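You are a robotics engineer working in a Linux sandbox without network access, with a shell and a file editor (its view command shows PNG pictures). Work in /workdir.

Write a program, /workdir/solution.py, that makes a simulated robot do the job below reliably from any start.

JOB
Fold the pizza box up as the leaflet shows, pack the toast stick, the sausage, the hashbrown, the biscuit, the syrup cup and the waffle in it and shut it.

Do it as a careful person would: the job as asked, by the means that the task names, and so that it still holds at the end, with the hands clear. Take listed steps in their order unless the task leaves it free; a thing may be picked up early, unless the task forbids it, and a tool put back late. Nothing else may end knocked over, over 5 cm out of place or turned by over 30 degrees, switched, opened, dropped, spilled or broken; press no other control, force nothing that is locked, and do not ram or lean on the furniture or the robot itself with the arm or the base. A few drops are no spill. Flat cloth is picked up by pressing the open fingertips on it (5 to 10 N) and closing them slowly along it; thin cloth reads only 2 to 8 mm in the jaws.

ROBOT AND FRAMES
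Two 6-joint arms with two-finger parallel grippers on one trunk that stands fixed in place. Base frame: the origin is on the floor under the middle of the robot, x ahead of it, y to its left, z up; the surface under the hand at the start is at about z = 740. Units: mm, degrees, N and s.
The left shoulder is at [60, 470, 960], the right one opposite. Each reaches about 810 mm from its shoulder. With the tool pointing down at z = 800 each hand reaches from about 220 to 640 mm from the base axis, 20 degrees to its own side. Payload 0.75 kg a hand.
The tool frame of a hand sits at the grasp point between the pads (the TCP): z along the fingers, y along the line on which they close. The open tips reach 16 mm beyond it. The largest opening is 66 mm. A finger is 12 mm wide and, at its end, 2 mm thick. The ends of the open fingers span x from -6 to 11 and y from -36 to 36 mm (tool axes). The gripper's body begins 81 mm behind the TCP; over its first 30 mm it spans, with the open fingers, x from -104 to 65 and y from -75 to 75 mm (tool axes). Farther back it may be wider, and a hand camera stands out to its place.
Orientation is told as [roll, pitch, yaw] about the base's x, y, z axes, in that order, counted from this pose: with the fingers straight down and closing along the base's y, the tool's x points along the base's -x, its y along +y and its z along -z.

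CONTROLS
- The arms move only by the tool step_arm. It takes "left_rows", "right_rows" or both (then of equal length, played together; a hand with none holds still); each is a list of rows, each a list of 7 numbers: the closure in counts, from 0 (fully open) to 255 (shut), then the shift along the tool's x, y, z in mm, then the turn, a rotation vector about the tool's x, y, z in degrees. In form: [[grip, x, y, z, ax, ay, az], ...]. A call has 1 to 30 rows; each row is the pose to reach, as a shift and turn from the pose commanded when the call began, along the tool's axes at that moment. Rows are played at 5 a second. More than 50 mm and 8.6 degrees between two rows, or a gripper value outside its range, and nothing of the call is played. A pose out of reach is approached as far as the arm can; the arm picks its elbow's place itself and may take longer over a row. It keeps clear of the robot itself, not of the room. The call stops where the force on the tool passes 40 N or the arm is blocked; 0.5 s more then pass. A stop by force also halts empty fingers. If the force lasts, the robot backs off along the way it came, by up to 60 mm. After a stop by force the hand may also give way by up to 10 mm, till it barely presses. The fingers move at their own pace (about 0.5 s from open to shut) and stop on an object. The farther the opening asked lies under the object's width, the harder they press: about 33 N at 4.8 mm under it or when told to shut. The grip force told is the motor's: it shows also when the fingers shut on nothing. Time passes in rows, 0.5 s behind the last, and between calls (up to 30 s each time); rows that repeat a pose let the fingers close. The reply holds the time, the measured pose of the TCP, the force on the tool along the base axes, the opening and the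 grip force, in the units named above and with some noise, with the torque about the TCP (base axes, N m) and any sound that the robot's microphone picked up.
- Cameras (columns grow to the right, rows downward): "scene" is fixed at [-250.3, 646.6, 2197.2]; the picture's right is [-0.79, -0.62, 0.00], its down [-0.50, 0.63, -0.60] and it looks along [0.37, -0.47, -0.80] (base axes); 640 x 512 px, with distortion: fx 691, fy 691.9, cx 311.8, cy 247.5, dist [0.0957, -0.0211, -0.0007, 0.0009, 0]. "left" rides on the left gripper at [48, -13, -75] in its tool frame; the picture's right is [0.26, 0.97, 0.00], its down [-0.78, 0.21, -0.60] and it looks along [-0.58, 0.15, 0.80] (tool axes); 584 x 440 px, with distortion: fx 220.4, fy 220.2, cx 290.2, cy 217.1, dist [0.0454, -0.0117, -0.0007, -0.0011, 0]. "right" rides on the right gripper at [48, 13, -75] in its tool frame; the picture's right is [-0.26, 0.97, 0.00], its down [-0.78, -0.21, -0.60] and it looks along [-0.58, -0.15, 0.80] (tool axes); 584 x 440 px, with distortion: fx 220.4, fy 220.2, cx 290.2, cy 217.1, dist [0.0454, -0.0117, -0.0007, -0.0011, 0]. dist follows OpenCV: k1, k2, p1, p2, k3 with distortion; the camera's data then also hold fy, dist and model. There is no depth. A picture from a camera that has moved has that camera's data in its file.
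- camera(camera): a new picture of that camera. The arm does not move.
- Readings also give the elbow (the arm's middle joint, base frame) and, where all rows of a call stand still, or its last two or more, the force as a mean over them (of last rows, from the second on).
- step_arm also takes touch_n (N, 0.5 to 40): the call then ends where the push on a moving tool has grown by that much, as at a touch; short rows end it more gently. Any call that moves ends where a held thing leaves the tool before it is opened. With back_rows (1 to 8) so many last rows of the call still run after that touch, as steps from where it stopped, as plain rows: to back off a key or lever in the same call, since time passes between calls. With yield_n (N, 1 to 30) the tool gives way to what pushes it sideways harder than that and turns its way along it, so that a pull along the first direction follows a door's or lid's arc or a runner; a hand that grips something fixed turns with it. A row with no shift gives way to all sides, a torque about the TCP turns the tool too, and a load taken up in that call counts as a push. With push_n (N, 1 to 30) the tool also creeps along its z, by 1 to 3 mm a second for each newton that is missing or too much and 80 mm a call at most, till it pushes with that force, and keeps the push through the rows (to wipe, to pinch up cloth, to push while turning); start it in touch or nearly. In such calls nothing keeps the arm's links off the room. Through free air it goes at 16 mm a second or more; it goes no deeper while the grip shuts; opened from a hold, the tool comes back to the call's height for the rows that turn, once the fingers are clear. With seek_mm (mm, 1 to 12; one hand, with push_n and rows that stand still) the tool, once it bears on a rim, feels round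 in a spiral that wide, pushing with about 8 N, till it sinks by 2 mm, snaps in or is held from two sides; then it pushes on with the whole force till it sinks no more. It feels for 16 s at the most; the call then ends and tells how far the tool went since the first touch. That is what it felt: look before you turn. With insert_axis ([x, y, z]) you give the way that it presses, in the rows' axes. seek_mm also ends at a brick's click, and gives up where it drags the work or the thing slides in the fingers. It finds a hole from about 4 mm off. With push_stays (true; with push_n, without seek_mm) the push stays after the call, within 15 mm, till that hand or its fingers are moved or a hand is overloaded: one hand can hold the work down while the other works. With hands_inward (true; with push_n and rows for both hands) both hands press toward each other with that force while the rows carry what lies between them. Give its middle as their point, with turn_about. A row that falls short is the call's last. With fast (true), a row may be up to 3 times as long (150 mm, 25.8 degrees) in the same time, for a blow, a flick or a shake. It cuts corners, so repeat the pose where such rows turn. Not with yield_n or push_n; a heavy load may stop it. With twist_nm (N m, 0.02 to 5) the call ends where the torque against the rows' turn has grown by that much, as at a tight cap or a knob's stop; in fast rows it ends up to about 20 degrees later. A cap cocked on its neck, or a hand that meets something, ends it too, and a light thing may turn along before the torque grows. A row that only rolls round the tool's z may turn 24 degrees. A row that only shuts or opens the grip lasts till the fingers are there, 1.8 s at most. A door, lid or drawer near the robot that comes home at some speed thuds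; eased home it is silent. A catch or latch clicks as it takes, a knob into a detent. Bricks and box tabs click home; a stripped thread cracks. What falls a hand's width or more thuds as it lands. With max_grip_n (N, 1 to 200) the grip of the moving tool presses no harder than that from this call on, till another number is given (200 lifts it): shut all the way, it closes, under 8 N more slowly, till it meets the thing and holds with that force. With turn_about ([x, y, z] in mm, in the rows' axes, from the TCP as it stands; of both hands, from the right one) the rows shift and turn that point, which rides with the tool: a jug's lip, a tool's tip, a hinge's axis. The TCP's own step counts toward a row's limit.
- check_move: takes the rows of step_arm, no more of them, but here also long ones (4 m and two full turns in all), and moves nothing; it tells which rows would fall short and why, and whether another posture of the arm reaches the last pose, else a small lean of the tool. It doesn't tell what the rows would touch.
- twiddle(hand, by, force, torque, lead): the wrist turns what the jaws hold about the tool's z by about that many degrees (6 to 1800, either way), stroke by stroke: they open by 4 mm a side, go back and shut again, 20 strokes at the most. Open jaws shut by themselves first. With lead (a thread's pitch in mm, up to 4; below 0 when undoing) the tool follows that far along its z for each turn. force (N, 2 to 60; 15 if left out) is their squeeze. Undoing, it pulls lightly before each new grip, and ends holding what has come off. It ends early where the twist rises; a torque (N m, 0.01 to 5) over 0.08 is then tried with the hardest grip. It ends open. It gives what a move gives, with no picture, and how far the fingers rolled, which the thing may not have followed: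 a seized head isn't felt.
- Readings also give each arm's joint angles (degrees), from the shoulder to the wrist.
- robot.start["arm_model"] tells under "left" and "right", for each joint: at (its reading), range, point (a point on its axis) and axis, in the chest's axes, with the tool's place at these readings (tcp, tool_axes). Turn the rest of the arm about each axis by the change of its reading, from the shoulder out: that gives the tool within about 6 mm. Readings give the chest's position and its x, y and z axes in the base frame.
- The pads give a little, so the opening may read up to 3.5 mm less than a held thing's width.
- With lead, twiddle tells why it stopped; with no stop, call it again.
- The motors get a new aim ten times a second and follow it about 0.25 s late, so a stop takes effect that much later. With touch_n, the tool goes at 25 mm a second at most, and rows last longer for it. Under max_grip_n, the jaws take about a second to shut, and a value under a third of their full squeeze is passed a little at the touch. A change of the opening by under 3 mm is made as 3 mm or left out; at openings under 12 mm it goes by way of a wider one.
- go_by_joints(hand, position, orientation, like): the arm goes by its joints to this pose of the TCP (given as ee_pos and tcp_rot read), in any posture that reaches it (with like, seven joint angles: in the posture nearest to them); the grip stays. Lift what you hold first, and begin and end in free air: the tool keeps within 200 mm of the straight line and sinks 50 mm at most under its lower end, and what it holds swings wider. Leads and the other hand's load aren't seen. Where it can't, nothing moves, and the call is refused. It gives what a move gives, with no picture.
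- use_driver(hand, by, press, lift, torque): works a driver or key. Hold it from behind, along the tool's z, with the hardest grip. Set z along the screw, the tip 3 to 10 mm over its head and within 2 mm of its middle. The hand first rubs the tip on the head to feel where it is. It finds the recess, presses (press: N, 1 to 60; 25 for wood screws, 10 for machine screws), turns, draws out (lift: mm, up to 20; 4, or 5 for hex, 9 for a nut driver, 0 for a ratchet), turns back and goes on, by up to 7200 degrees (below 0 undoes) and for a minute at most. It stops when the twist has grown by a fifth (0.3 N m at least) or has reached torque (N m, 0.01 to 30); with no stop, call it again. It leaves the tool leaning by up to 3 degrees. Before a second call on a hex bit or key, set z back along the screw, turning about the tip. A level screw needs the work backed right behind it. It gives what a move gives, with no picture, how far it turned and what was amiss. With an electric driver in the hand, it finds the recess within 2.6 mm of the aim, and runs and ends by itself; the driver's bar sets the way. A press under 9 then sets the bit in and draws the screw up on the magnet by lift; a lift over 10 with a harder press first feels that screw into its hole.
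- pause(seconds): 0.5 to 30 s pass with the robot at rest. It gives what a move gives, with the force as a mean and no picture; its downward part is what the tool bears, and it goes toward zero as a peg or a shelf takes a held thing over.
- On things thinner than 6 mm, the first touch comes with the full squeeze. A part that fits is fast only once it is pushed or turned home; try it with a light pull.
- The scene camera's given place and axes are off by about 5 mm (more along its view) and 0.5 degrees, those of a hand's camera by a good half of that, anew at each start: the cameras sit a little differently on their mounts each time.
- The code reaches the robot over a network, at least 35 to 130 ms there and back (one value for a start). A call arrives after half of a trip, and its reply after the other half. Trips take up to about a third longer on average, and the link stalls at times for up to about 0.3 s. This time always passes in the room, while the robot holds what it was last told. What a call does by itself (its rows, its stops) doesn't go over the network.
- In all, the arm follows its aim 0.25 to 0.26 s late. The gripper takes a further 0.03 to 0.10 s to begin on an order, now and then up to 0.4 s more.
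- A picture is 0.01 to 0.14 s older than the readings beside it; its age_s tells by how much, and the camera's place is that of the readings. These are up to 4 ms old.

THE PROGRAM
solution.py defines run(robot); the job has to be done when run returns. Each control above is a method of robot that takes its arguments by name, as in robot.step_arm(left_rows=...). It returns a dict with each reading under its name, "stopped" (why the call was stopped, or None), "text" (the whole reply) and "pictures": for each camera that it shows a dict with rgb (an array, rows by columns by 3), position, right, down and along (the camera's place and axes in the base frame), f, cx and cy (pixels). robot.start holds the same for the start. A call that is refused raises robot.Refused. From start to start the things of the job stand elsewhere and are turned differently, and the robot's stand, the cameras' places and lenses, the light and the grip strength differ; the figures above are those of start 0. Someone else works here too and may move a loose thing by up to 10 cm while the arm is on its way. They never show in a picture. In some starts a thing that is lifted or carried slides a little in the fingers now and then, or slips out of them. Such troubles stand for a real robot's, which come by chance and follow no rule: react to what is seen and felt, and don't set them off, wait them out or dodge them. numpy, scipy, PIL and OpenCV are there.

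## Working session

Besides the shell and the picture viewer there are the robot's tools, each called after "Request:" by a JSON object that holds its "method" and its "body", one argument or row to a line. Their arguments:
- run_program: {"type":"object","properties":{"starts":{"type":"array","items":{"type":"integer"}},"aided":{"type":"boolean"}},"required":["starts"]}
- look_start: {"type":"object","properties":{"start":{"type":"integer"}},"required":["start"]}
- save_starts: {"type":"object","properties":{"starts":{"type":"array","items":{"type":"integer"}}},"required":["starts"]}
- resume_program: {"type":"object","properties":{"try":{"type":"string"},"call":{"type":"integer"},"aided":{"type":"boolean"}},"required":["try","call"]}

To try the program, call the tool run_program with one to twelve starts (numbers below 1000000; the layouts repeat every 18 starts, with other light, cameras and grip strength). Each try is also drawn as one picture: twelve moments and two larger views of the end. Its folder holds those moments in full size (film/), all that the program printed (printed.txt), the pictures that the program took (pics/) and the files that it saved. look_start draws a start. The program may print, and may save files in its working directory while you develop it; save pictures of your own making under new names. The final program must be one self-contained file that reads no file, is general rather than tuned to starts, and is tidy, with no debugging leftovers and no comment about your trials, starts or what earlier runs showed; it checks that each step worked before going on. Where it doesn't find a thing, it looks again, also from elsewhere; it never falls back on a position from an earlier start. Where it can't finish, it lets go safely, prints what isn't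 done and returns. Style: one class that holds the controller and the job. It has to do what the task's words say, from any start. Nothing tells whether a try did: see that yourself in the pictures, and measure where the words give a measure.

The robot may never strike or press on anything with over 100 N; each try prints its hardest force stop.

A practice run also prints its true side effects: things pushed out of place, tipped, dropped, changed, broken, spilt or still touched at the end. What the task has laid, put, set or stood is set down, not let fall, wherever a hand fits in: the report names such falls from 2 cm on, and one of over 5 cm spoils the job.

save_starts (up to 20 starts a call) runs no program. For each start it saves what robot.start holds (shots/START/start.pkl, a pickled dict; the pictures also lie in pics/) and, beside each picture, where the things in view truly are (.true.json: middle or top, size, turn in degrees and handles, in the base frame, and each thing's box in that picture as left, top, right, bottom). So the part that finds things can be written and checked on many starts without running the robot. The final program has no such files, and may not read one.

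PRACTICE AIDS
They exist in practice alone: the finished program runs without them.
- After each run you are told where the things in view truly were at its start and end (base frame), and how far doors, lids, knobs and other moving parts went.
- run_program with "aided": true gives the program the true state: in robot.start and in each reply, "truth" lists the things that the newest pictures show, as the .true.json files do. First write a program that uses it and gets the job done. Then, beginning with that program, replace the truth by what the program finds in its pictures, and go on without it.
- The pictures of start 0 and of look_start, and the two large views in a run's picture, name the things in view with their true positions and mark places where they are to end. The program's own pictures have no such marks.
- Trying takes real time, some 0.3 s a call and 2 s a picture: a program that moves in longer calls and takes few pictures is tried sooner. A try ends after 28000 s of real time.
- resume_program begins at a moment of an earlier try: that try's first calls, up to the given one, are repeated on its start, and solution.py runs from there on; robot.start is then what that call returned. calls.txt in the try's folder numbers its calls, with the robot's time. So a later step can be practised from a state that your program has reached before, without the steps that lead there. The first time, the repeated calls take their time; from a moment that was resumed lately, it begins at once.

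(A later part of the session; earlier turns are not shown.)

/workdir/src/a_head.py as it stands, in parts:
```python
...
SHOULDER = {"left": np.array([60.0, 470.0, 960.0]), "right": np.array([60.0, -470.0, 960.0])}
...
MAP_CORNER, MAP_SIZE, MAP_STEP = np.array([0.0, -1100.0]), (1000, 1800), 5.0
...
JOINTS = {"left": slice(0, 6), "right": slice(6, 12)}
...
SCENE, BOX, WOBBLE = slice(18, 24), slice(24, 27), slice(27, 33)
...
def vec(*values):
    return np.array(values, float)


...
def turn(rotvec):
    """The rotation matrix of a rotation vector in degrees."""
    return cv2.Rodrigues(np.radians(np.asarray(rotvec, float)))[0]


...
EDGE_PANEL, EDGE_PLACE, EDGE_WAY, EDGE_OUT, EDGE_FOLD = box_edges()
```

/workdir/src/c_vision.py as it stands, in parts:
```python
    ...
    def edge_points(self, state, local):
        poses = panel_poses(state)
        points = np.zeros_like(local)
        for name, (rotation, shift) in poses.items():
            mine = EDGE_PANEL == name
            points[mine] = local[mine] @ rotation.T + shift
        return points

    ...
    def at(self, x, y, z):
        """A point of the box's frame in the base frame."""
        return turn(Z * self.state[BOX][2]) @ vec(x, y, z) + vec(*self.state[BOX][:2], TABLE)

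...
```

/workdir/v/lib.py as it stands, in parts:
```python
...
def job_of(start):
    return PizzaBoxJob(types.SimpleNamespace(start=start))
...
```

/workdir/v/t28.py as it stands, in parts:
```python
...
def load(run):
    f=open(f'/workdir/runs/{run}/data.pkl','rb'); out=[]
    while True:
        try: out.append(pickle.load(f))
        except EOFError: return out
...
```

```bash
cd /workdir; cat src/b_motion.py; cat src/z_dev.py | head -170
```

```text
class PizzaBoxJob:
    """The arms' controller, the estimator of arms and box, and the job."""

    def __init__(self, robot):
        self.robot = robot
        self.reading = robot.start
        self.state = np.zeros(STATE_SIZE)
        spread = np.full(STATE_SIZE, FIXED)
        for hand in HANDS:
            spread[JOINTS[hand]] = [0.7, 0.6, 0.6, 2.2, 2.2, 2.5]
            spread[MOUNT[hand]] = 0.35
        spread[SCENE] = [6, 6, 8, 0.5, 0.5, 0.5]
        self.covariance = np.diag(spread ** 2)
        self.camera_shift = {hand: np.zeros(3) for hand in HANDS}
        self.command = {}
        self.adrift = set()  # the hands whose commanded pose is known only roughly
        self.aim = {}
        self.trend = {hand: np.zeros(6) for hand in HANDS}
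        self.trim = {hand: np.zeros(6) for hand in HANDS}
        self.effort = {hand: np.zeros(6) for hand in HANDS}
        self.width = {hand: OPEN for hand in HANDS}
        self.force = {hand: np.zeros(3) for hand in HANDS}
        self.load = {hand: np.zeros(3) for hand in HANDS}
        self.squeeze = 200.0
        self.cargo = np.zeros((0, 3))  # the corners of a carried food, in the tool's axes from the tip
        self.clicks = 0
        self.table_felt = 0.0  # how much higher the left hand feels the table than it is thought to be
        self.squared = set()  # the side walls that a grip has set upright
        self.failed_at = []  # the box's places at which the step in hand has gone wrong
        self.surveyed = set()  # the hands of which it is known how they truly sit
        self.room = self.support = None  # maps of the distance from other things and from the table's rim
        self.eye = None  # the scene camera's place
        self.gains = {}  # for each camera, its white balance
        self.wood = {}  # for each camera, the colour of the table
        self.things = {}  # for the board and each food: x, y, the height it lies at, and its turn

    # ------------------------------------------------------------------ the arms

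    def call(self, control, **arguments):
        reply = getattr(self.robot, control)(**arguments)
        if "left_ee_pos" in reply:
            self.reading = reply
        self.clicks += reply["text"].count("click")
        return reply

    def read_pose(self, hand):
        tool = from_rpy(self.reading[hand + "_tcp_rot"])
        return vec(*self.reading[hand + "_ee_pos"]) + tool @ TIP, tool

    def read_joints(self, hand):
        rough = np.delete(vec(*self.reading[hand + "_joint angles"]), 2)
        fine = inverse(hand, *self.read_pose(hand), like=rough)
        return rough if fine is None else fine

    def joints(self, hand):
        """The true joint angles, as far as they are known."""
        return self.read_joints(hand) + self.state[JOINTS[hand]]

    def pose(self, hand):
        return forward(hand, self.joints(hand))

    def opening(self, hand="right"):
        return self.reading[hand + "_width"]

    def holds(self, hand):
        """Whether the jaws press on something as thick as a food."""
        return self.opening(hand) > 12 and self.reading[hand + "_gripper_force"] > 1.2

    def leeway(self, hand, q):
        """How far each joint is from its limits; below zero for a pose that is out of reach."""
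        if q is None:
            return -np.ones(6)
        read = q - self.state[JOINTS[hand]]
        return np.minimum(read - JOINT_LOW, JOINT_HIGH - read)

    def reaches(self, hand, tip, tool, margin=4.0):
        return self.leeway(hand, inverse(hand, tip, tool)).min() > margin

    def order(self, hand, tip, tool):
        """Commands a pose outright. Rows count from the commanded pose, and after a stop that is only about
        where each hand stands."""
        with suppress(self.robot.Refused):
            for _ in range(3):
                if not self.call("go_by_joints", hand=hand, position=list(map(float, tip - tool @ TIP)),
                                 orientation=list(map(float, to_rpy(tool))))["stopped"]:
                    self.command[hand] = tip, tool
                    self.adrift.discard(hand)
                    return
        self.command[hand] = self.read_pose(hand)
        self.adrift.add(hand)

    def anchor(self, hand):
        self.aim[hand], self.force[hand], self.effort[hand] = self.joints(hand), np.zeros(3), np.zeros(6)
        self.order(hand, *self.read_pose(hand))

    def motor_pose(self, hand, q, force, trend):
        """The pose to command so that the soft joints, moving with that trend, are at q and exert the force."""
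        elbow, wrist, tip, _, axes = links(hand, q)
        reach = np.hypot(*(wrist - SHOULDER[hand])[:2])
        sag = vec(0, 0.0024 * reach, 0.37, 0, 0, 0)
        friction = vec(0.15, 0.15 + 0.0014 * reach, 0.48, 0.2, 0.27, 0.17)
        pivots = np.array([SHOULDER[hand]] * 2 + [elbow] + [wrist] * 3)
        torque = np.cross(axes, tip - pivots) @ force / 1000
        lead = friction * trend - sag + torque / STIFFNESS + self.trim[hand] + self.effort[hand]
        return forward(hand, q - self.state[JOINTS[hand]] + lead)

    def play(self, tracks, trend=None):
        """Plays, for each hand, a list of (joint angles, opening, force), one entry a row.

        The lead that overcomes the joints' friction is taken back at the end: a joint that rests has none.
        """
        count = max(len(track) for track in tracks.values()) + 2
        poses = {}
        for hand, track in tracks.items():
            poses[hand] = []
            for k, (q, width, force) in enumerate(track + track[-1:] * (count - len(track))):
                if k < len(track):
                    self.trend[hand] = np.clip((q - self.aim[hand]) / 0.04, -1, 1) if trend is None else trend
                self.aim[hand], self.width[hand], self.force[hand] = q, width, force
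                poses[hand].append((*self.motor_pose(hand, q, force, self.trend[hand] * (k <= len(track))), width))
        rows = [{hand: poses[hand][i] for hand in tracks} for i in range(count)]
        while rows:
            batch, last = [], self.command
            while rows and len(batch) < 30:
                now = rows[0]
                parts = 1 + int(max(max(np.linalg.norm(now[h][0] - last[h][0]) / 47,
                                        np.linalg.norm(turn_of(last[h][1].T @ now[h][1])) / 8.4) for h in tracks))
                last = {h: (*self.between(last[h], now[h], 1 / parts), now[h][2]) for h in tracks}
                if any(np.linalg.norm(turn_of(self.command[h][1].T @ last[h][1])) > 150 for h in tracks):
                    break
                batch.append(last)
                rows = rows[parts == 1:]
            rows = batch[self.send(batch):] + rows

    def send(self, batch):
        """Sends one call's rows; tells how many of them were played."""
        arguments = {}
        for hand in batch[0]:
            tip, tool = self.command[hand]
            arguments[hand + "_rows"] = [
                [float(np.clip(255 * (1 - width / OPEN), 0, 255)),
                 *map(float, (p - r @ TIP - tip + tool @ TIP) @ tool), *map(float, turn_of(tool.T @ r))]
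                for p, r, width in (row[hand] for row in batch)]
        reply = self.call("step_arm", max_grip_n=self.squeeze, **arguments)
        stop, played = reply["stopped"] or "", len(batch)
        if "left the tool" in stop and (not len(self.cargo) or any(map(self.holds, batch[0]))):
            played = int((re.findall(r"row (\d+)", stop) or [played])[0])
        elif stop or "out of reach" in reply["text"]:
            for hand in HANDS:
                self.anchor(hand)
            raise Failed("the arm stopped short: " + (stop or "out of reach"))
        self.command.update({hand: pose[:2] for hand, pose in batch[played - 1].items()})
        if stop:
            for hand in HANDS:
                self.order(hand, *self.command[hand])
        return played

    @staticmethod
    def between(a, b, share):
        return a[0] + (b[0] - a[0]) * share, a[1] @ turn(turn_of(a[1].T @ b[1]) * share)

    def track(self, hand, waypoints, speed, start=None, least=1):
        """Rows along straight lines through waypoints: (tip, tool[, opening[, force]])."""
        q, width, force = start or (self.aim[hand], self.width[hand], self.force[hand])
        here = forward(hand, q)
        rows = []
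        for tip, tool, *rest in waypoints:
            new_width = rest[0] if rest and rest[0] is not None else width
            new_force = rest[1] if len(rest) > 1 else np.zeros(3)
            count = max(least, int(np.ceil(max(np.linalg.norm(tip - here[0]) / speed,
                                               np.linalg.norm(turn_of(here[1].T @ tool)) / 7.5))))
            for k in range(1, count + 1):
                q = inverse(hand, *self.between(here, (tip, tool), k / count), like=q)
                if self.leeway(hand, q).min() < 0:
                    raise Failed(f"the {hand} hand can't reach {np.round(tip)}")
                rows.append((q, width + (new_width - width) * k / count, force + (new_force - force) * k / count))
            here, width, force = (tip, tool), new_width, new_force
        return rows

    def move(self, hand, *waypoints, speed=35.0):
        self.play({hand: self.track(hand, waypoints, speed)})

    def settle(self, hand, tolerance=1.2, tries=4):
        """In free air, trims the command till the tip rests where it was aimed."""
        for _ in range(tries):
            if np.linalg.norm(self.pose(hand)[0] - forward(hand, self.aim[hand])[0]) < tolerance:
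                break
            error = self.aim[hand] - self.joints(hand)
            away = np.abs(error) > [0.05, 0.07, 0.08, 0.2, 0.15, 0.3]
            onward = away & (np.sign(error) * self.trend[hand] > 0.9)
            self.trim[hand] = np.clip(self.trim[hand] + error * np.where(onward, 0.9, 0.4 * away), -0.7, 0.7)
            self.play({hand: [(self.aim[hand], self.width[hand], self.force[hand])]}, np.sign(error) * away)

    def strive(self, hand):
        """Under a load, asks more of the joints that have given way; tells how far off the tip is."""
        limit = vec(3.5, 1.5, 1.2, 1.5, 1.0, 2.0)
        self.effort[hand] = np.clip(self.effort[hand] + 0.9 * (self.aim[hand] - self.joints(hand)), -limit, limit)
        return np.linalg.norm(self.pose(hand)[0] - forward(hand, self.aim[hand])[0])

    def grip(self, hand, width, rows=1):
        self.play({hand: [(self.aim[hand], width, self.force[hand])] * rows})

    def strain(self, hand, poses, alone=False, margin=4.0):
        """How awkward a series of poses is for the arm: near its limits, with the wrist straight, or close to the
        robot's frame or the other hand, which is parked for work done alone."""
        q, cost, other = None, 0.0, HANDS[hand == "left"]
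        other = hull(*((PARKING[other][0], DOWN) if alone else self.pose(other)))
        for tip, tool, *_ in poses:
            q = inverse(hand, tip, tool, like=q)
            room = self.leeway(hand, q)
            if room.min() < margin:
                return np.inf
            balls = hull(tip, tool)
            gap = (np.linalg.norm(balls[:, None] - other, axis=2) - HULL[:, 3] - HULL[:, 3:]).min()
            cost = max(cost, excess(20 - room).sum() + 2 * excess(20 - abs(q[4])) + 2 * excess(20 - gap)
                       + excess(BEAM - (balls[:, 0] - HULL[:, 3]).min()))
        return cost + abs(inverse(hand, *poses[0][:2])[5] - self.aim[hand][5]) / 60

    def balls(self, hand, q):
        """Balls that cover an arm and mark the corners of what it carries: their middles and radii."""
        (tip, tool), (middles, radii) = forward(hand, q), arm_balls(hand, q, OPEN)
        return np.vstack([middles, tip + self.cargo @ tool.T]), np.r_[radii, np.zeros(len(self.cargo))]

    def crossing(self, hand, start, goal, height, arch):
        """Joint angles from one posture to another, with nothing under that height and in an arch above it."""
        way = [forward(hand, start + (goal - start) * k / 20) for k in range(21)]
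        count = 1 + int(arch / 25 + 20 * max(
            max(np.linalg.norm(b[0] - a[0]) / 42, np.linalg.norm(turn_of(a[1].T @ b[1])) / 7.5) for a, b in zip(way, way[1:])))
        path = []
        for share in np.linspace(0, 1, count + 1)[1:-1]:
            q = start + (goal - start) * share
            _, wrist, place, axes, _ = links(hand, q)
            middles, radii = self.balls(hand, q)
            lift = excess(height - (middles[:, 2] - radii).min()) + arch * np.sqrt(np.sin(np.pi * share))
            radial = (wrist - SHOULDER[hand]) * [1, 1, 0]
            reach = np.sqrt(excess(max(np.linalg.norm(wrist - SHOULDER[hand]), 575) ** 2
                                   - (wrist[2] + lift - SHOULDER[hand][2]) ** 2))
            lifted = inverse(hand, place + Z * lift - unit(radial) * excess(np.linalg.norm(radial) - reach), axes, like=q)
            path.append(lifted if self.leeway(hand, lifted).min() > 0 else q)
        return path + [goal]

    def travel(self, hand, tip, tool, width=None, height=TABLE + 110):
        """Goes up to a height, over by the joints (in an arch where the lid is in the way) and straight down to a pose."""
        here, axes = forward(hand, self.aim[hand])
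        self.effort[hand] = np.zeros(6)
        if hand in self.adrift:
            self.order(hand, *self.command[hand])
        width = self.width[hand] if width is None else width
        rows = self.track(hand, [(here + Z * max(height - here[2], 0), axes)], 45) if here[2] < height - 5 else []
        start, opening = (rows[-1][0] if rows else self.aim[hand]), self.width[hand]
        above = tip + Z * max(height - tip[2], 0)
        goal = inverse(hand, above, tool)
        if self.leeway(hand, goal).min() < 0:
            raise Failed(f"the {hand} hand can't reach {np.round(tip)}")
        lid = self.solids(family("lid"))
        path = max((self.crossing(hand, start, goal, min(height, above[2]), arch)
                    for arch in ((0, 70, 140, 210) if self.state[FOLD["back"]] > 15 else (0,))),
                   key=lambda path: round(min(25, *(clearance(*self.balls(hand, q), lid) for q in path)) / 4))
        rows += [(q, opening + (width - opening) * (k + 1) / len(path), np.zeros(3)) for k, q in enumerate(path)]
        self.play({hand: rows + self.track(hand, [(tip, tool, width)], 30, start=rows[-1])})

    def regulate(self, hand, force, most=9.0):
        """Trims what is asked of the joints toward that force on the world; tells how much push is missing."""
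        miss = vec(*self.reading[hand + "_contact_force"]) + force
        miss[:2] -= np.clip(miss[:2], -1.5, 1.5)
        self.force[hand] = self.force[hand] + np.clip(miss * [0.5, 0.5, 0.8], -most, most)
        return -miss[2]

    def bear(self, hand, waypoints, force, speed=7.0, rows=14):
        """Goes through waypoints while the fingertips bear on the card, in the end with that force."""
        track = self.track(hand, waypoints, speed)
        rise = (force - self.load[hand]) / len(track)
        for k in range(0, len(track), rows):
            part = track[k:k + rows]
            self.play({hand: [(q, width, self.force[hand] + rise * (i + 1)) for i, (q, width, _) in enumerate(part)]})
            self.load[hand] = self.load[hand] + rise * len(part)
            self.regulate(hand, self.load[hand], 4.0)

    def press(self, hand, pose, push):
        """Comes down to a pose and presses till the force is there."""
        self.load[hand] = -Z * push
        track = self.track(hand, [pose], 6)
        self.play({hand: track + [(*track[-1][:2], -Z * push * share) for share in (0, 0.5, 1)]})
        for _ in range(6):
            if abs(self.regulate(hand, -Z * push)) < 3.5:
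                return
            self.grip(hand, self.width[hand])
        raise Failed(f"the {hand} hand finds nothing to press on")

import pickle, traceback, time
PEEK = False
np.set_printoptions(suppress=True, precision=1, linewidth=220)
NAMES = {"pizza box front wall": "front", "pizza box wall top": "top", "pizza box inner wall": "inner",
         "pizza box back wall": "back", "pizza box lid": "lid", "pizza box lid flap": "flap"}
for a_, b_ in (("left", "far"), ("right", "near")):
    NAMES.update({f"pizza box {a_} side": b_, f"pizza box {a_} front ear": b_ + " front ear",
                  f"pizza box {a_} back ear": b_ + " back ear", f"pizza box {a_} lid wing": b_ + " wing"})
SHORT = {n: "".join(w[0] for w in n.split()).upper() if " " in n else n for n in CREASES}


def overlay(job, picture, path):
    im = picture["rgb"].copy()
    k = 2
    im = cv2.resize(im, None, fx=k, fy=k, interpolation=cv2.INTER_CUBIC)
    eye, axes = job.camera_pose(picture)
    pts = job.edge_points(job.state, EDGE_PLACE + Z * 1.5)
    ah = (pts - eye) @ axes
    ok = (np.hypot(ah[:, 0], ah[:, 1]) < 1.9 * ah[:, 2]) & ~job.hidden(eye, pts, job.state)
    for u in job.project(picture, pts)[ok]:
        if np.abs(u).max() < 2000:
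            cv2.circle(im, tuple(np.round((u + .5) * k - .5).astype(int)), 1, (255, 0, 0), -1)
    cv2.imwrite(path, im[..., ::-1])


class Dev(PizzaBoxJob):
    def __init__(self, robot, resume=None):
        super().__init__(robot)
        self.calls, self.truth, self.shots = 0, {}, 0
        if resume:
            marks = [pickle.load(open(path, "rb")) for path in resume]
            self.__dict__.update(min(marks, key=lambda m: abs(m["reading"]["time_s"] - robot.start.get("time_s", 0))
                                     + np.abs(vec(*m["reading"]["right_ee_pos"]) - robot.start.get("right_ee_pos", 0)).sum()))
            self.reading = robot.start if "left_ee_pos" in robot.start else self.reading
        self.robot = robot
        self.take_truth(robot.start)
        self.logfile = open("log.txt", "w", buffering=1)

    def take_truth(self, reply):
        for t in reply.get("truth", []):
            self.truth[t["name"]] = dict(t, call=self.calls)

    def log(self, *a):
        print(f"[{self.calls} {self.reading['time_s']:.0f}s]", *a, file=self.logfile)

    def call(self, control, **arguments):
        reply = super().call(control, **arguments)
        self.calls += 1
        if self.reading['time_s'] > 2950: raise TimeoutError
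        self.take_truth(reply)
        if control == "step_arm":
            self.datafile = getattr(self, "datafile", None) or open("data.pkl", "wb")
            pickle.dump(({k: v for k, v in reply.items() if k.startswith(("left", "right", "time"))}, arguments, dict(self.command),
                         dict(self.aim), dict(self.force), dict(self.trend), self.state[:12].copy()), self.datafile); self.datafile.flush()
        extra = [l for l in reply["text"].split("\n") if not l.startswith(("left", "right", "chest", "time", "taken", "stops so far"))]
        if extra:
            self.log("NOTE", extra)
        return reply

    def shoot(self, name):
        picture = super().shoot(name)
        self.shots += 1
        self.last_picture = picture
        pickle.dump((picture, self.state.copy(), self.covariance.copy(), self.camera_shift, dict(self.truth), self.calls),
                    open(f"shot{self.calls:04d}.pkl", "wb"))
        return picture

    def mark(self, name):
        d = {k: v for k, v in self.__dict__.items() if k not in ("robot", "logfile", "datafile", "send", "hook", "last_picture", "outside_")}
        pickle.dump(d, open(f"mark_{name}.pkl", "wb"))
        self.log("MARK", name, "call", self.calls)

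    def hook(self, *a):
        pass

    def angles(self):
        return {NAMES[n]: t["now"] for n, t in self.truth.items() if n in NAMES and t["call"] == self.calls}

    def true_box(self):
        t = self.truth["pizza box"]
        return vec(*t["centre"][:2], wrap(t["yaw"] - 180))

    def tell(self, label, hand="right"):
        p, r = self.pose(hand)
        t = self.truth.get("pizza box")
        self.log(label, "tip", self.local(p), "err", self.local(p) - self.local(forward(hand, self.aim[hand])[0]),
                 "w", self.reading[hand + "_width"], "gf", self.reading[hand + "_gripper_force"],
                 "F", vec(*self.reading[hand + "_contact_force"]) @ turn(Z * self.state[BOX][2]),
                 "box", t and (*map(int, t["centre"]), int(wrap(t["yaw"] - 180)), t["tilt"]),
                 " ".join(f"{SHORT[n]}={a:.0f}" for n, a in self.angles().items() if abs(a) > 0.7))

    def peek(self, label, camera="right"):
        if PEEK and not self.angles():
            self.snap(camera, label.replace(" ", "_"))
        self.tell(label)

    def sync(self, camera="scene"):
        """dev: take box pose and folds from the truth"""
        if camera: self.shoot(camera)
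        a = self.angles()
        for n, v in a.items():
            self.state[FOLD[n]] = v
        s = self.state.copy(); s[BOX] = self.true_box()
        self.state[BOX] = s[BOX] + vec(0, -3, -0.6)
        self.log("sync", self.state[BOX], {SHORT[n]: round(v) for n, v in a.items() if abs(v) > 1})

    def observe(self, picture, *a, **k):
        if getattr(self, "cheat", False):
            for n, t in self.truth.items():
                if n in NAMES:
                    i = FOLD[NAMES[n]]
                    self.state[i] = t["now"]; self.covariance[i, :] = self.covariance[:, i] = 0; self.covariance[i, i] = 0.5
        return super().observe(picture, *a, **k)

    def seen(self, picture, fit):
        keep, self.state = self.state, fit.state
        overlay(self, picture, f"ov_{self.calls:04d}_look.png")
        sd = np.sqrt(np.diag(fit.covariance))
        self.log("look", picture["name"], f"{fit.right}/{fit.wrong}", "d", self.state[BOX] - self.true_box() if self.truth else self.state[BOX],
                 " ".join(f"{SHORT[n]}={self.state[FOLD[n]]:.0f}~{sd[FOLD[n]]:.0f}/{self.angles().get(n, np.nan):.0f}" for n in CREASES
                          if sd[FOLD[n]] > 5 or np.sqrt(self.covariance[FOLD[n], FOLD[n]]) > 5 or abs(self.angles().get(n, self.state[FOLD[n]]) - self.state[FOLD[n]]) > 3))
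        self.state = keep

    def spotted(self, name, picture, score, pose):
        t = self.truth.get(name)
        self.log("spot", name, picture["name"], f"{score:.2f}", "at", self.local(pose[:3]), int(wrap(pose[3] - self.state[BOX][2], 180)),
                 *(("err", pose[:2] - t["centre"][:2], round(pose[2] - t["foot_top_z"][0], 1), int(wrap(pose[3] - t["yaw"], symmetry(name))), "tilt", t["tilt"], "" if t["call"] == self.calls else "old") if t else ()))

    def snap(self, camera, name=None):
        if not PEEK: return
        picture = self.shoot(camera)
        keep = self.state.copy()
        for n, a in self.angles().items():
            self.state[FOLD[n]] = a
        overlay(self, picture, f"ov_{self.calls:04d}_{name or camera}.png")
        self.state = keep
        return picture


def run(robot):
    job = Dev(robot, RESUME)
    try:
        experiment(job)
    except Exception:
        job.log(traceback.format_exc())
        print(traceback.format_exc()[-120:])
    job.mark("end")


def slow(j, every=1):
    """dev: log every few rows"""
    def send(batch, send=j.send):
        n = send(batch[:every])
        h = next(iter(batch[0]))
        p, r = j.pose(h); w = j.reading[h + "_width"]; t = j.truth["pizza box"]
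        j.log("   row", j.local(p - r[:, 1] * w / 2), j.local(p + r[:, 1] * w / 2), "w", w, "cmd %.1f" % batch[n - 1][h][2], "gf", j.reading[h + "_gripper_force"],
              "F", vec(*j.reading[h + "_contact_force"]) @ turn(Z * j.state[BOX][2]), t["centre"], t["tilt"],
              " ".join(f"{SHORT[n]}={a:.0f}" for n, a in j.angles().items() if abs(a) > 0.7))
        return n
    j.send = send
```

```bash
cd /workdir; cp -r src src_old20; cat v/lib.py; echo ------; cat v/t54.py; echo -----; cat v/t52.py; echo -----; cat v/t53.py; echo ----; cat mock.sh; ls runs | tail -30; grep -nE 'RETRY|MARK|place|front ' runs/083_start296/log.txt | tail -50 | cut -c1-200
```

```text
import glob,pickle,sys,json,types
exec(''.join(open(f).read()+'\n' for f in sorted(glob.glob('/workdir/src/[a-x]_*.py'))))
np.set_printoptions(suppress=True, precision=2, linewidth=200)
def job_of(start):
    return PizzaBoxJob(types.SimpleNamespace(start=start))
def shot(run, k=0):
    f=sorted(glob.glob(f'/workdir/runs/{run}/shot*.pkl'))[k] if isinstance(k,int) else f'/workdir/runs/{run}/shot{k}.pkl'
    pic,state,cov,shift,truth,calls=pickle.load(open(f,'rb'))
    j=job_of({}); j.state,j.covariance,j.camera_shift=state,cov,shift
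    return j,pic,truth
def truth_of(k):
    d=json.load(open(glob.glob(f'/workdir/shots/{k}/pics/*scene.true.json')[0]))
    return {t['name']:t for t in (d if isinstance(d,list) else d['things'])}
------
exec(open('/workdir/v/lib.py').read())
m=pickle.load(open('/workdir/runs/083_start310/mark_stage7.pkl','rb'))
m1=pickle.load(open('/workdir/runs/083_start310/mark_stage1.pkl','rb'))
print('board',m1['things']['board'],m['things']['board'],pickle.load(open('/workdir/runs/083_start310/mark_end.pkl','rb'))['things']['board'], m['gains'], m['wood'])
j,pic,truth=shot('083_start310','0750')
j.things=m['things']; j.seen=lambda p,f: print(f.right,f.wrong,f.state[BOX],f.state[LID])
print(j.state[BOX], truth['pizza box']['centre'], np.sqrt(np.diag(j.covariance))[BOX])
j.covariance[BOX,:]=0; j.covariance[:,BOX]=0; j.forget(BOX,[6,6,2])
j.observe(pic,0); 
b,w=j.tints(pic)
for name,p in (('front wall',j.at(0,104,28)),('floor',j.at(0,0,3)),('table ahead',j.at(-60,130,0)),('table side',j.at(140,0,0)),('table behind',j.at(150,-200,0))):
    u=j.project(pic,p[None])[0].astype(int); print(name,u,pic['rgb'][u[1],u[0]],b[u[1],u[0]].round(),w[u[1],u[0]].round(2))
r,s=panel_poses(j.state)['lid']; u=j.project(pic,(r@vec(0,-250,3)+s)[None])[0].astype(int); print('lid',pic['rgb'][u[1],u[0]],w[u[1],u[0]].round(2))
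cv2.imwrite('/workdir/v/a.png',np.hstack([cv2.resize(np.uint8(np.clip(x[60:330,280:450],0,255)),None,fx=3,fy=3) for x in (b*1.5,w*200)]))
-----
exec(open('/workdir/v/lib.py').read())
m=pickle.load(open('/workdir/runs/082_start296/mark_stage7.pkl','rb'))
j,pic,truth=shot('082_start296','0761')
j.things=m['things']; j.seen=lambda p,f: print(f.right,f.wrong,f.state[BOX])
print(j.state[BOX], truth['pizza box']['centre'])
j.sight_tray(pic); print(j.state[BOX])
-----
exec(open('/workdir/v/lib.py').read())
m=pickle.load(open('/workdir/runs/082_start296/mark_ready.pkl','rb'))
j=job_of({}); j.__dict__.update(m)
print(j.state[BOX], j.state[JOINTS['left']])
j0,_,_=shot('082_start296','0348'); print(j0.state[BOX])
def arc(radius, angle):
    a = np.radians(angle)
    return 101.5 + radius * np.cos(a), 1.5 + radius * np.sin(a), np.interp(angle, [15, 85], [33, 54]), OPEN
rise = [arc(*place) for place in ((49, 16), (48, 32), (47, 46), (45, 60), (44, 72), (43, 82), (42, 88))]
way_in = [(y, z, *rise[0][2:]) for y, z in ((200, 85), (190, 36), (176, 17), (165, 8))]
steps = way_in + [(158, 1, 33, OPEN), (140, 72, 33, 0)] + rise + [(103, 40, 52, 20), (150, 80, 50, 50)]
for box in (j.state[BOX].copy(), j0.state[BOX]):
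    j.state[BOX]=box
    for sense in (1,-1):
      for slant in (0,16,24):
        print(sense,slant,[int(j.leeway('left',inverse('left',*j.outside(sense,slant,*s)[:2])).min()) for s in steps], j.strain('left',[j.outside(sense,slant,*s) for s in steps]))
----
#!/bin/bash
# mock.sh [x]
cd /workdir; export OMP_NUM_THREADS=1 OPENBLAS_NUM_THREADS=1
(timeout 560 python3 v/mockall.py "${A:-[0,1,2,3,4,5,6,7,8]}" $1 > /tmp/m1.txt 2>&1 &  timeout 560 python3 v/mockall.py "${B:-[9,10,11,12,13,14,15,16,17]}" $1 > /tmp/m2.txt 2>&1; wait)
cat /tmp/m1.txt /tmp/m2.txt | grep -vE 'The box is folded|^$|^ ' | awk '!s[$0]++' | cut -c1-170
081_start280
081_start281
081_start282
081_start283
081_start285
081_start287
082_start279
082_start281
082_start288
082_start289
082_start290
082_start291
082_start296
082_start300
082_start301
082_start303
082_start304
082_start305
083_start296
083_start303
083_start305
083_start306
083_start310
083_start311
083_start312
083_start313
083_start314
083_start315
083_start316
083_start320
42:[95 190s] MARK far call 95
43:[95 190s] place [ 72.   0. -48.] 48 24 now 633 room 28
45:[102 207s] place [0. 0. 0.] 25 25 now 25 room 26
77:[173 344s] MARK near call 173
78:[173 344s] MARK stage3 call 173
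80:[175 348s] place [0. 0. 0.] 0 0 now 0 room 17
82:[184 365s] RETRY fold_easiest the arm stopped short: stopped in row 13 (right hand): the force on the tool passed its limit at 40 N (the readings are from after the stop); the commanded pose is now
84:[188 371s] place [0. 0. 0.] 10 0 now 10 room 20
88:[201 412s] MARK far_front_ear call 201
89:[201 412s] place [0. 0. 0.] 0 0 now 0 room 18
93:[213 453s] MARK far_back_ear call 213
94:[213 453s] place [0. 0. 0.] 12 12 now 12 room 11
98:[227 496s] MARK near_front_ear call 227
99:[227 496s] place [24. 12. 30.] 20 0 now 98 room 18
101:[233 514s] place [0. 0. 0.] 0 0 now 0 room 19
105:[246 554s] MARK near_back_ear call 246
106:[246 554s] MARK stage4 call 246
107:[246 554s] place [0. 0. 0.] 30 30 now 30 room 26
153:[355 735s] MARK inner call 355
154:[355 735s] place [0. 0. 0.] 0 0 now 0 room 23
156:[361 750s] place [-96.  84.   0.] 196 175 now 443 room 20
158:[367 766s] place [0. 0. 0.] 184 184 now 184 room 23
159:[368 771s] RETRY close_front the left hand can't reach [330. -84. 910.]
161:[370 774s] place [0. 0. 0.] 195 185 now 195 room 22
162:[371 779s] RETRY close_front the left hand can't reach [330. -84. 910.]
164:[373 782s] place [36. 12.  0.] 203 186 now 205 room 19
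166:[379 797s] place [0. 0. 0.] 185 185 now 185 room 17
177:[392 826s] MARK ready call 392
178:[392 826s] front 1 -16 inf
179:[392 826s] RETRY close_front the left hand can't reach the front wall
181:[398 848s] place [0. 0. 0.] 199 189 now 199 room 18
182:[399 854s] MARK ready call 399
183:[399 854s] front 1 -16 inf
184:[399 854s] RETRY close_front the left hand can't reach the front wall
186:[401 857s] place [0. 0. 0.] 208 188 now 208 room 17
187:[402 863s] MARK ready call 402
188:[402 863s] front 1 -16 inf
189:[402 863s] RETRY close_front the left hand can't reach the front wall
191:[404 866s] place [0. 0. 0.] 217 187 now 217 room 17
192:[405 872s] MARK ready call 405
193:[405 872s] front 1 -16 inf
194:[405 872s] RETRY close_front the left hand can't reach the front wall
196:[407 875s] place [-48. -12.   0.] 221 183 now 228 room 19
198:[413 890s] place [0. 0. 0.] 198 178 now 198 room 18
199:[414 895s] MARK ready call 414
200:[414 895s] front 1 -16 inf
201:[414 895s] RETRY close_front the left hand can't reach the front wall
215:    raise Failed("the left hand can't reach the front wall")
216:<run_path>.Failed: the left hand can't reach the front wall
218:[414 895s] MARK end call 414
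```

```bash
cd /workdir; sed -n 1,140p src/a_head.py
```

```text
"""Folds a flat pizza box blank, packs six foods into it and shuts it.

Units are mm, degrees and N. A hand's pose is that of its tip: the middle of the line
between the two fingertips. The box frame lies on the table under the middle of the box's
floor, with y toward the front wall, x toward the far side wall and z up.
"""
import re
from collections import namedtuple
from contextlib import suppress
from functools import partial
from itertools import product

import cv2
import numpy as np
from scipy.ndimage import map_coordinates
from scipy.spatial.transform import Rotation

X, Y, Z = np.eye(3)
HANDS = ("left", "right")
TABLE = 740.0

# The arms.
SHOULDER = {"left": np.array([60.0, 470.0, 960.0]), "right": np.array([60.0, -470.0, 960.0])}
MIRROR = {"left": np.array([-1, 1, 1, -1, 1, -1]), "right": np.ones(6)}
UPPER_ARM, FOREARM, HAND_LENGTH = np.array([60.0, 0.0, 300.0]), 300.0, 199.7
JOINT_LOW = np.array([-172, -100, 24, -172, -102, -172])
JOINT_HIGH = np.array([172, 67, 174, 172, 122, 172])
STIFFNESS = np.array([1.4, 5.0, 5.3, 1.4, 2.5, 0.25])  # N m per degree
TIP = np.array([3.0, 0.0, 16.0])
DOWN = np.diag([-1.0, 1.0, -1.0])
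OPEN = 66.0
TIP_THICKNESS, TIP_WIDTH = 2.3, 10.0
PIN = 15.0  # the force that pins the card to the table
HULL = np.array([(0, 40, -117, 38), (0, -40, -117, 38), (45, 0, -112, 30), (-80, 0, -115, 26), (0, 0, -50, 25),
                 (0, 0, -170, 45), (0, 0, -220, 50)])  # balls that cover a hand: middle from the tip, radius
STEEPEST = 46.0  # how far the hand leans with a fingertip on the table

# Where a hand waits: at its first place, or at another from which its arm hides less from the scene camera.
PARKING = {"left": np.array([[220.0, 620, 1060], [330, 380, 1090]]),
           "right": np.array([[190.0, -700, 1060], [430, -700, 960], [300, -300, 1090]])}
BEAM = 200.0  # no part of a hand may come nearer to the robot's frame than this x

# The map of the table.
MAP_CORNER, MAP_SIZE, MAP_STEP = np.array([0.0, -1100.0]), (1000, 1800), 5.0

# The blank: for each panel its parent, a point and the axis of its crease, and its outline.
CARD = 3.0
CARD_COLOUR = np.array([1.07, 1.0, 0.95])
PALE, WARM = 0.39, 0.5  # the log of red over blue is under the one on card and over the other on wood


def mirrored(half):
    return half + [(-x, y) for x, y in half[::-1]]


def blank_panels():
    panels = {
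        "floor": (None, (0, 0), X, mirrored([(96.5, 101.5), (96.5, -101.5)])),
        "front": ("floor", (0, 101.5), X, mirrored([(97.8, 154.6), (97.8, 101.5)])),
        "top": ("front", (0, 154.6), X, mirrored([(92.5, 161.4), (96.5, 154.6)])),
        "inner": ("top", (0, 161.4), X, mirrored(
            [(36, 211.5), (37.5, 214.3), (68.5, 214.3), (70, 211.5), (92.5, 211.5), (92.5, 161.4)])),
        "back": ("floor", (0, -101.5), -X, mirrored([(96.5, -101.5), (96.5, -157.2)])),
        "lid": ("back", (0, -157.2), -X, mirrored([(92, -157.2), (92, -346)])),
        "flap": ("lid", (0, -346), -X, mirrored([(87, -346), (75, -391)])),
    }
    for name, s in (("far", 1), ("near", -1)):
        parts = {
            name: ("floor", (96.5, 0), -s * Y, [(96.5, 98), (149.7, 98), (149.7, -98), (96.5, -98)]),
            name + " front ear": (name, (0, 98), X, [
                (99.7, 98), (99.7, 157), (138, 157), (148, 137.5), (148, 98)]),
            name + " back ear": (name, (0, -98), -X, [
                (148, -98), (148, -140), (138, -160.3), (99.7, -160.3), (99.7, -98)]),
            name + " wing": ("lid", (92, 0), -s * Y, [
                (92, -162), (104, -166), (120, -181.5), (136, -208), (136, -323), (92, -340.5)]),
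        }
        for part, (parent, (x, y), axis, outline) in parts.items():
            panels[part] = (parent, (s * x, y), axis, [(s * a, b) for a, b in outline][::s])
    return panels


PANELS = blank_panels()
SIDES = {"near": -1, "far": 1}
CREASES = [name for name in PANELS if name != "floor"]
SLOTS = [[(s * 35, 97.6), (s * 35, 92), (s * 71, 92), (s * 71, 97.6)][::s] for s in (1, -1)]

FLAT = 8.0  # a panel under this angle has no gap for a fingertip
SURPRISE = 0.5  # how many edge points a fit must gain for each squared spread by which it departs from what was expected
FIXED = 1e-3  # the doubt about a fold that can't move
HOLD = 15.0  # how long a crease is held bent so that it sets
# Panels that are stood up: length, the angle gained by each lift, the angle kept after they were leant over, the
# least angle that will do, and how far they are held bent for that.
Standing = namedtuple("Standing", "length gain leant least bend")
STANDING = {"near": Standing(53.2, 14, 70, 80, 156), "far": Standing(53.2, 14, 70, 80, 156),
            "wing": Standing(44, 16, 76, 88, 163), "flap": Standing(45, 15, 67, 52, 0), "inner": Standing(53.5, 7, 59, 45, 0)}

# The folds of the tray once its front wall is latched.
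TRAY = {"front": 90, "top": 83, "inner": 97, "near": 89, "far": 89, "near front ear": 90, "far front ear": 90}

# The board and the foods: size, radius of the corners, colour beside the table's wood, grain, how much
# white light they may mirror, and the height of their top's edge.
Thing = namedtuple("Thing", "size corner tint grain glares brim")
THINGS = {
    "board": Thing((190, 300, 12), 0, (0.01, -0.15, -0.68), 0.03, (0, 0.12, 0.3), 12),
    "toast stick": Thing((99, 27, 20), 3, (-0.02, 0.3, 0.32), 0.09, (0,), 18),
    "sausage": Thing((85, 20, 20), 9, (0.23, -0.03, -0.5), 0.07, (0, 0.1), 12),
    "hashbrown": Thing((80, 48, 17), 14, (0.01, 0.33, 0.27), 0.04, (0,), 13),
    "biscuit": Thing((51, 51, 24), 25.5, (-0.12, -0.03, 0.46), 0.03, (0,), 21),
    "syrup cup": Thing((46, 46, 22), 23, (0.25, 1.0, 0.0), 0.06, (0, 0.2, 0.6), 21),
    "waffle": Thing((55, 55, 17), 2, (0.03, 0.25, 0.0), 0.14, (0,), 16),
}
POCKET = 12.7  # the pitch of the waffle's pockets
EDGE_STEP = np.array([0.016, 0.028, 0.056])  # changes of redness, yellowness and brightness per mm that make an edge
VIVID = np.array([0.24, 0.5, 9])  # stronger tints than these count alike
# Where the foods go in the box, lengthwise along its y. This leaves room for the fingers, the wings and the flap.
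PACKING = {"toast stick": (-52, -41), "sausage": (-12, -49), "hashbrown": (43, -51),
           "biscuit": (-53, 53), "syrup cup": (-6, 23), "waffle": (51, 40)}
CARRY = TABLE + 74  # the fingertips' height at which a food passes over the walls

# Where each quantity sits in the estimator's state.
JOINTS = {"left": slice(0, 6), "right": slice(6, 12)}
MOUNT = {"left": slice(12, 15), "right": slice(15, 18)}
SCENE, BOX, WOBBLE = slice(18, 24), slice(24, 27), slice(27, 33)
FOLD = {name: 33 + i for i, name in enumerate(CREASES)}
STATE_SIZE = 33 + len(CREASES)
LID = [FOLD["back"], FOLD["lid"]]
LID_POSES = [(0, 0), (30, 30), (52, 38), (75, 45), (88, 62), (88, 91)]  # the back wall's and the lid's folds, from flat to shut


Crease = namedtuple("Crease", "origin out sense tilt lean")
Fit = namedtuple("Fit", "state covariance right wrong")  # with the numbers of edge points that fit and that lie on wood
Transfer = namedtuple("Transfer", "cost name hand take put goal")  # take and put are grips: yaw, lean and roll


class Failed(Exception):
    """A step of the job could not be done."""


def vec(*values):
    return np.array(values, float)
```

```bash
cd /workdir; ls runs/083_start296 | grep -E 'ov_03[5-9]|ov_04' | head -30; grep -nE 'place|front ' runs/083_start314/log.txt | sed -n 1,40p | cut -c1-120; cat > v/t55.py <<'E'
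exec(open('/workdir/v/lib.py').read())
ims=[]
for run in ('083_start296','083_start314'):
    m=pickle.load(open(f'/workdir/runs/{run}/mark_ready.pkl','rb'))
    j=job_of({}); j.__dict__.update(m)
    print(run,j.state[BOX],j.things['board'],j.state[JOINTS['left']], np.linalg.norm(j.at(0,101.5,0)[:2]-SHOULDER['left'][:2]))
    im=np.dstack([np.uint8(np.clip(j.room*1.5+60,0,255))]*3); im[j.room<=0]=(0,0,120)
    im=cv2.resize(im,None,fx=3,fy=3,interpolation=cv2.INTER_NEAREST)
    for p in j.edge_points(j.state,EDGE_PLACE):
        u=((p[:2]-MAP_CORNER)/MAP_STEP*3)[::-1].astype(int); cv2.circle(im,tuple(map(int,u)),1,(0,255,0),-1)
    b=j.things['board']; c=[b[:2]+(turn(Z*b[3])@vec(x*95,y*150,0))[:2] for x,y in ((1,1),(1,-1),(-1,-1),(-1,1))]
    cv2.polylines(im,[np.int32((np.array(c)-MAP_CORNER)[:,::-1]/MAP_STEP*3)],True,(255,255,0))
    u=((SHOULDER['left'][:2]-MAP_CORNER)/MAP_STEP*3)[::-1].astype(int); cv2.circle(im,tuple(map(int,u)),int(700/5*3),(255,0,0),1)
    ims.append(im[::-1,::-1][:, :900])
cv2.imwrite('/workdir/v/a.png',np.vstack(ims))
E
python3 v/t55.py
```

```text
ov_0353_look.png
ov_0355_look.png
ov_0361_look.png
ov_0367_look.png
ov_0370_look.png
ov_0373_look.png
ov_0379_look.png
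ov_0392_look.png
ov_0398_look.png
ov_0401_look.png
ov_0404_look.png
ov_0407_look.png
ov_0413_look.png
9:[18 34s] place [0. 0. 0.] 49 49 now 49 room -2
46:[114 208s] place [ 60. -12. -42.] 50 25 now 541 room 25
48:[120 222s] place [0. 0. 0.] 28 27 now 28 room 28
81:[199 369s] place [0. 0. 0.] 0 0 now 0 room 25
87:[214 412s] place [0. 0. 0.] 0 0 now 0 room 22
91:[226 434s] place [0. 0. 0.] 10 0 now 10 room 28
96:[239 476s] place [0. 0. 0.] 12 12 now 12 room 19
101:[253 519s] place [36. 12. 24.] 24 5 now 132 room 23
103:[259 536s] place [0. 0. 0.] 0 0 now 0 room 21
109:[271 576s] place [0. 0. 0.] 31 31 now 31 room 25
149:[366 732s] place [0. 0. 0.] 0 0 now 0 room -6
151:[372 747s] place [-108.  108.   -6.] 147 100 now 423 room 10
153:[378 763s] place [0. 0. 0.] 101 101 now 101 room 10
160:[391 792s] front 1 8 19.9465220554002
254:[477 988s] RETRY close_front the front wall's tabs aren't in their slots
256:[484 1005s] place [12. 48.  6.] 84 66 now 177 room 34
258:[490 1021s] place [0. 0. 0.] 71 71 now 71 room 36
260:[491 1026s] front 1 0 10.904958460917792
320:[547 1132s] place [   0. -108.   18.] 52 31 now 56 room 19
322:[553 1147s] place [0. 0. 0.] 32 32 now 32 room 20
345:[610 1245s] place [0. 0. 0.] 46 36 now 46 room 23
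368:[661 1334s] place [-12. -48.  -6.] 58 40 now 61 room 20
370:[667 1349s] place [0. 0. 0.] 40 40 now 40 room 21
407:[764 1526s] place [24. 48. 12.] 58 39 now 219 room 23
409:[770 1541s] place [0. 0. 0.] 40 40 now 40 room 25
432:[825 1635s] place [0. 0. 0.] 55 45 now 55 room 28
455:[878 1725s] place [0. 0. 0.] 73 53 now 73 room 28
478:[931 1816s] place [24. 24.  0.] 77 57 now 88 room 17
480:[937 1832s] place [0. 0. 0.] 57 57 now 57 room 15
507:[1001 1955s] place [ 60. 108. -30.] 33 11 now 35 room 19
509:[1007 1970s] place [0. 0. 0.] 13 13 now 13 room 24
533:[1054 2050s] place [-36.   0.  18.] 162 143 now 183 room 18
535:[1060 2065s] place [0. 0. 0.] 144 144 now 144 room 19
083_start296 [ 311.75 -322.71    2.26] [358.75  73.75 740.   153.  ] [-1.12 -0.55 -0.3   5.54 -1.18  1.85] 734.3419532405595
083_start314 [ 323.73 -271.57    0.8 ] [350.    76.25 740.   156.  ] [-1.05 -0.41 -0.29  5.43 -1.    1.83] 691.7462628467105
```

View /workdir/v/a.png

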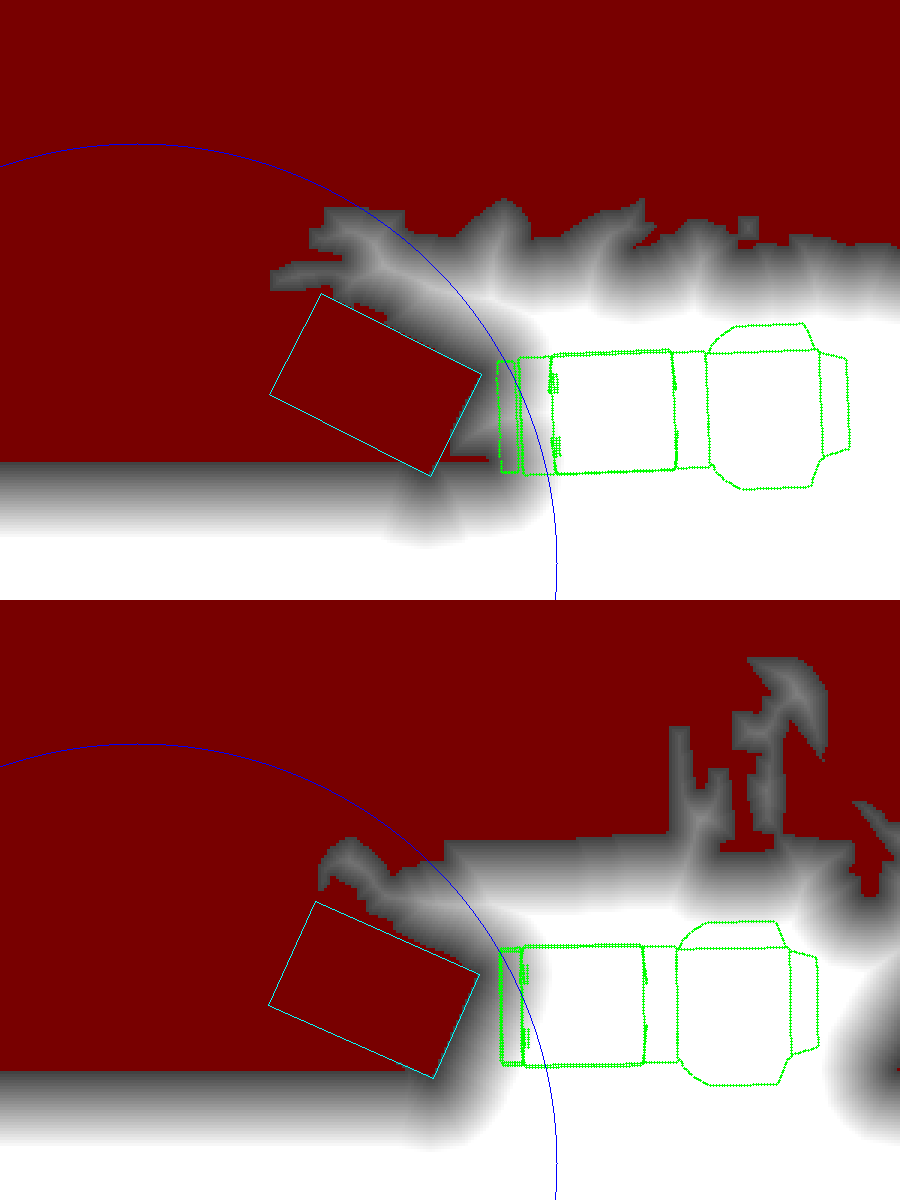

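```bash
cd /workdir; grep -h 'lowered [a-z]' runs/08[23]_*/log.txt | grep -v 'lowered tip' | sed -E 's/.*lowered (.*) tip.*err \[([^]]*)\].*F \[([^]]*)\].*/\1|\2|\3/' | awk -F'|' '{split($2,a," "); split($3,f," "); print a[3], f[3], $1}' | sort -n | awk '{v[NR]=$0} END{print NR; for(i=1;i<=3;i++)print v[i]; print v[int(NR/2)]; for(i=NR-9;i<=NR;i++)print v[i]}'; grep -n -B12 -A6 'lowered waffle' runs/083_start305/log.txt | cut -c1-230 | tail -42
```

```text
184
-2. -0.8 syrup cup
-1.8 -0.7 syrup cup
-1.8 1.1 syrup cup
-0. -0.5 sausage
4. 2.8 syrup cup
4.3 3.5 biscuit
4.5 3.8 toast stick
5.5 16.1 hashbrown
6.3 7.4 biscuit
6.8 2.8 biscuit
10.8 7. hashbrown
11.7 7.5 syrup cup
13.6 10.6 syrup cup
20.7 16.8 waffle
416-[865 1932s] spot syrup cup right 1.17 at [-0.6 30.1  3. ] -5 err [3.  0.5] 0.0 6 tilt 0 
417-[868 1941s] look scene 210/0 d [ 2.9 -1.1 -0.6] 
418-[868 1941s] spot waffle scene 1.00 at [271.2 260.   12. ] 9 err [ 5.5 -5.8] 0.0 0 tilt 0 
419-[868 1941s] plan 127 waffle left [180.  40.   0.] [ 0.  40.  -6.4] [51. 40.  3.]
420-[870 1950s] look left 71/7 d [ 0.9  5.8 -0. ] top=83~0/79 FBE=92~2/95
421-[870 1950s] spot biscuit left 0.26 at [ 44.9 -27.3   3. ] -5 err [102.4 -59.7] 0.0 -5 tilt 0 
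422-[870 1950s] spot sausage left 1.06 at [-10.3 -50.5   3. ] -89 err [-0.1  5.5] 0.0 0 tilt 0 
423-[870 1950s] spot syrup cup left 0.44 at [-2.  29.1  3. ] -5 err [-1.1  4.5] 0.0 6 tilt 0 
424-[870 1950s] spot hashbrown left 1.04 at [ 45. -50.   3.] -89 err [-1.1  7.8] 0.0 0 tilt 0 
425-[870 1950s] spot toast stick left 0.73 at [-54.7 -30.7   3. ] -89 err [-0.3  5.5] 0.0 1 tilt 0 
426-[873 1964s] spot waffle left 1.17 at [271.2 260.7  12. ] 9 err [0.5 4.2] 0.0 0 tilt 0 
427-[879 1976s] gripped waffle tip [274.4 260.8  21.3] err [ 1.9 -0.1  2.5] w 45.8 gf 4.8 F [ 2.  -0.6  1.4] box (389, -72, 741, 6, 0) front=90 top=79 inner=100 FBE=95 far=89 FFE=90
428:[889 1996s] lowered waffle tip [56.2 31.9 35.1] err [ 3.4 -9.2 20.7] w 45.4 gf 2.9 F [-0.6 -4.3 16.8] box (389, -72, 742, 6, 0) near=89 front=90 top=80 inner=100 back=34 FBE=95 far=89 FFE=90
429-[893 2002s] spot waffle left 1.21 at [53.7 46.2  3. ] 3 err [-0.5  4.3] 0.0 1 tilt 0 
430-[896 2009s] look left 29/9 d [-0.3 -4.3  3. ] top=83~0/80
431-[896 2009s] look left 49/9 d [2.2 6.1 0.2] top=83~0/80
432-[896 2009s] MARK stage8 call 896
433-[896 2009s] shut (array([0., 1., 0.]), 0) [0. 1. 0.] 0 -48 61.4407363392786 0.07696865790782208 0.2254656429924422
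434-[898 2015s] look left 33/24 d [-3.4 -5.2  0.9] top=83~0/80
```

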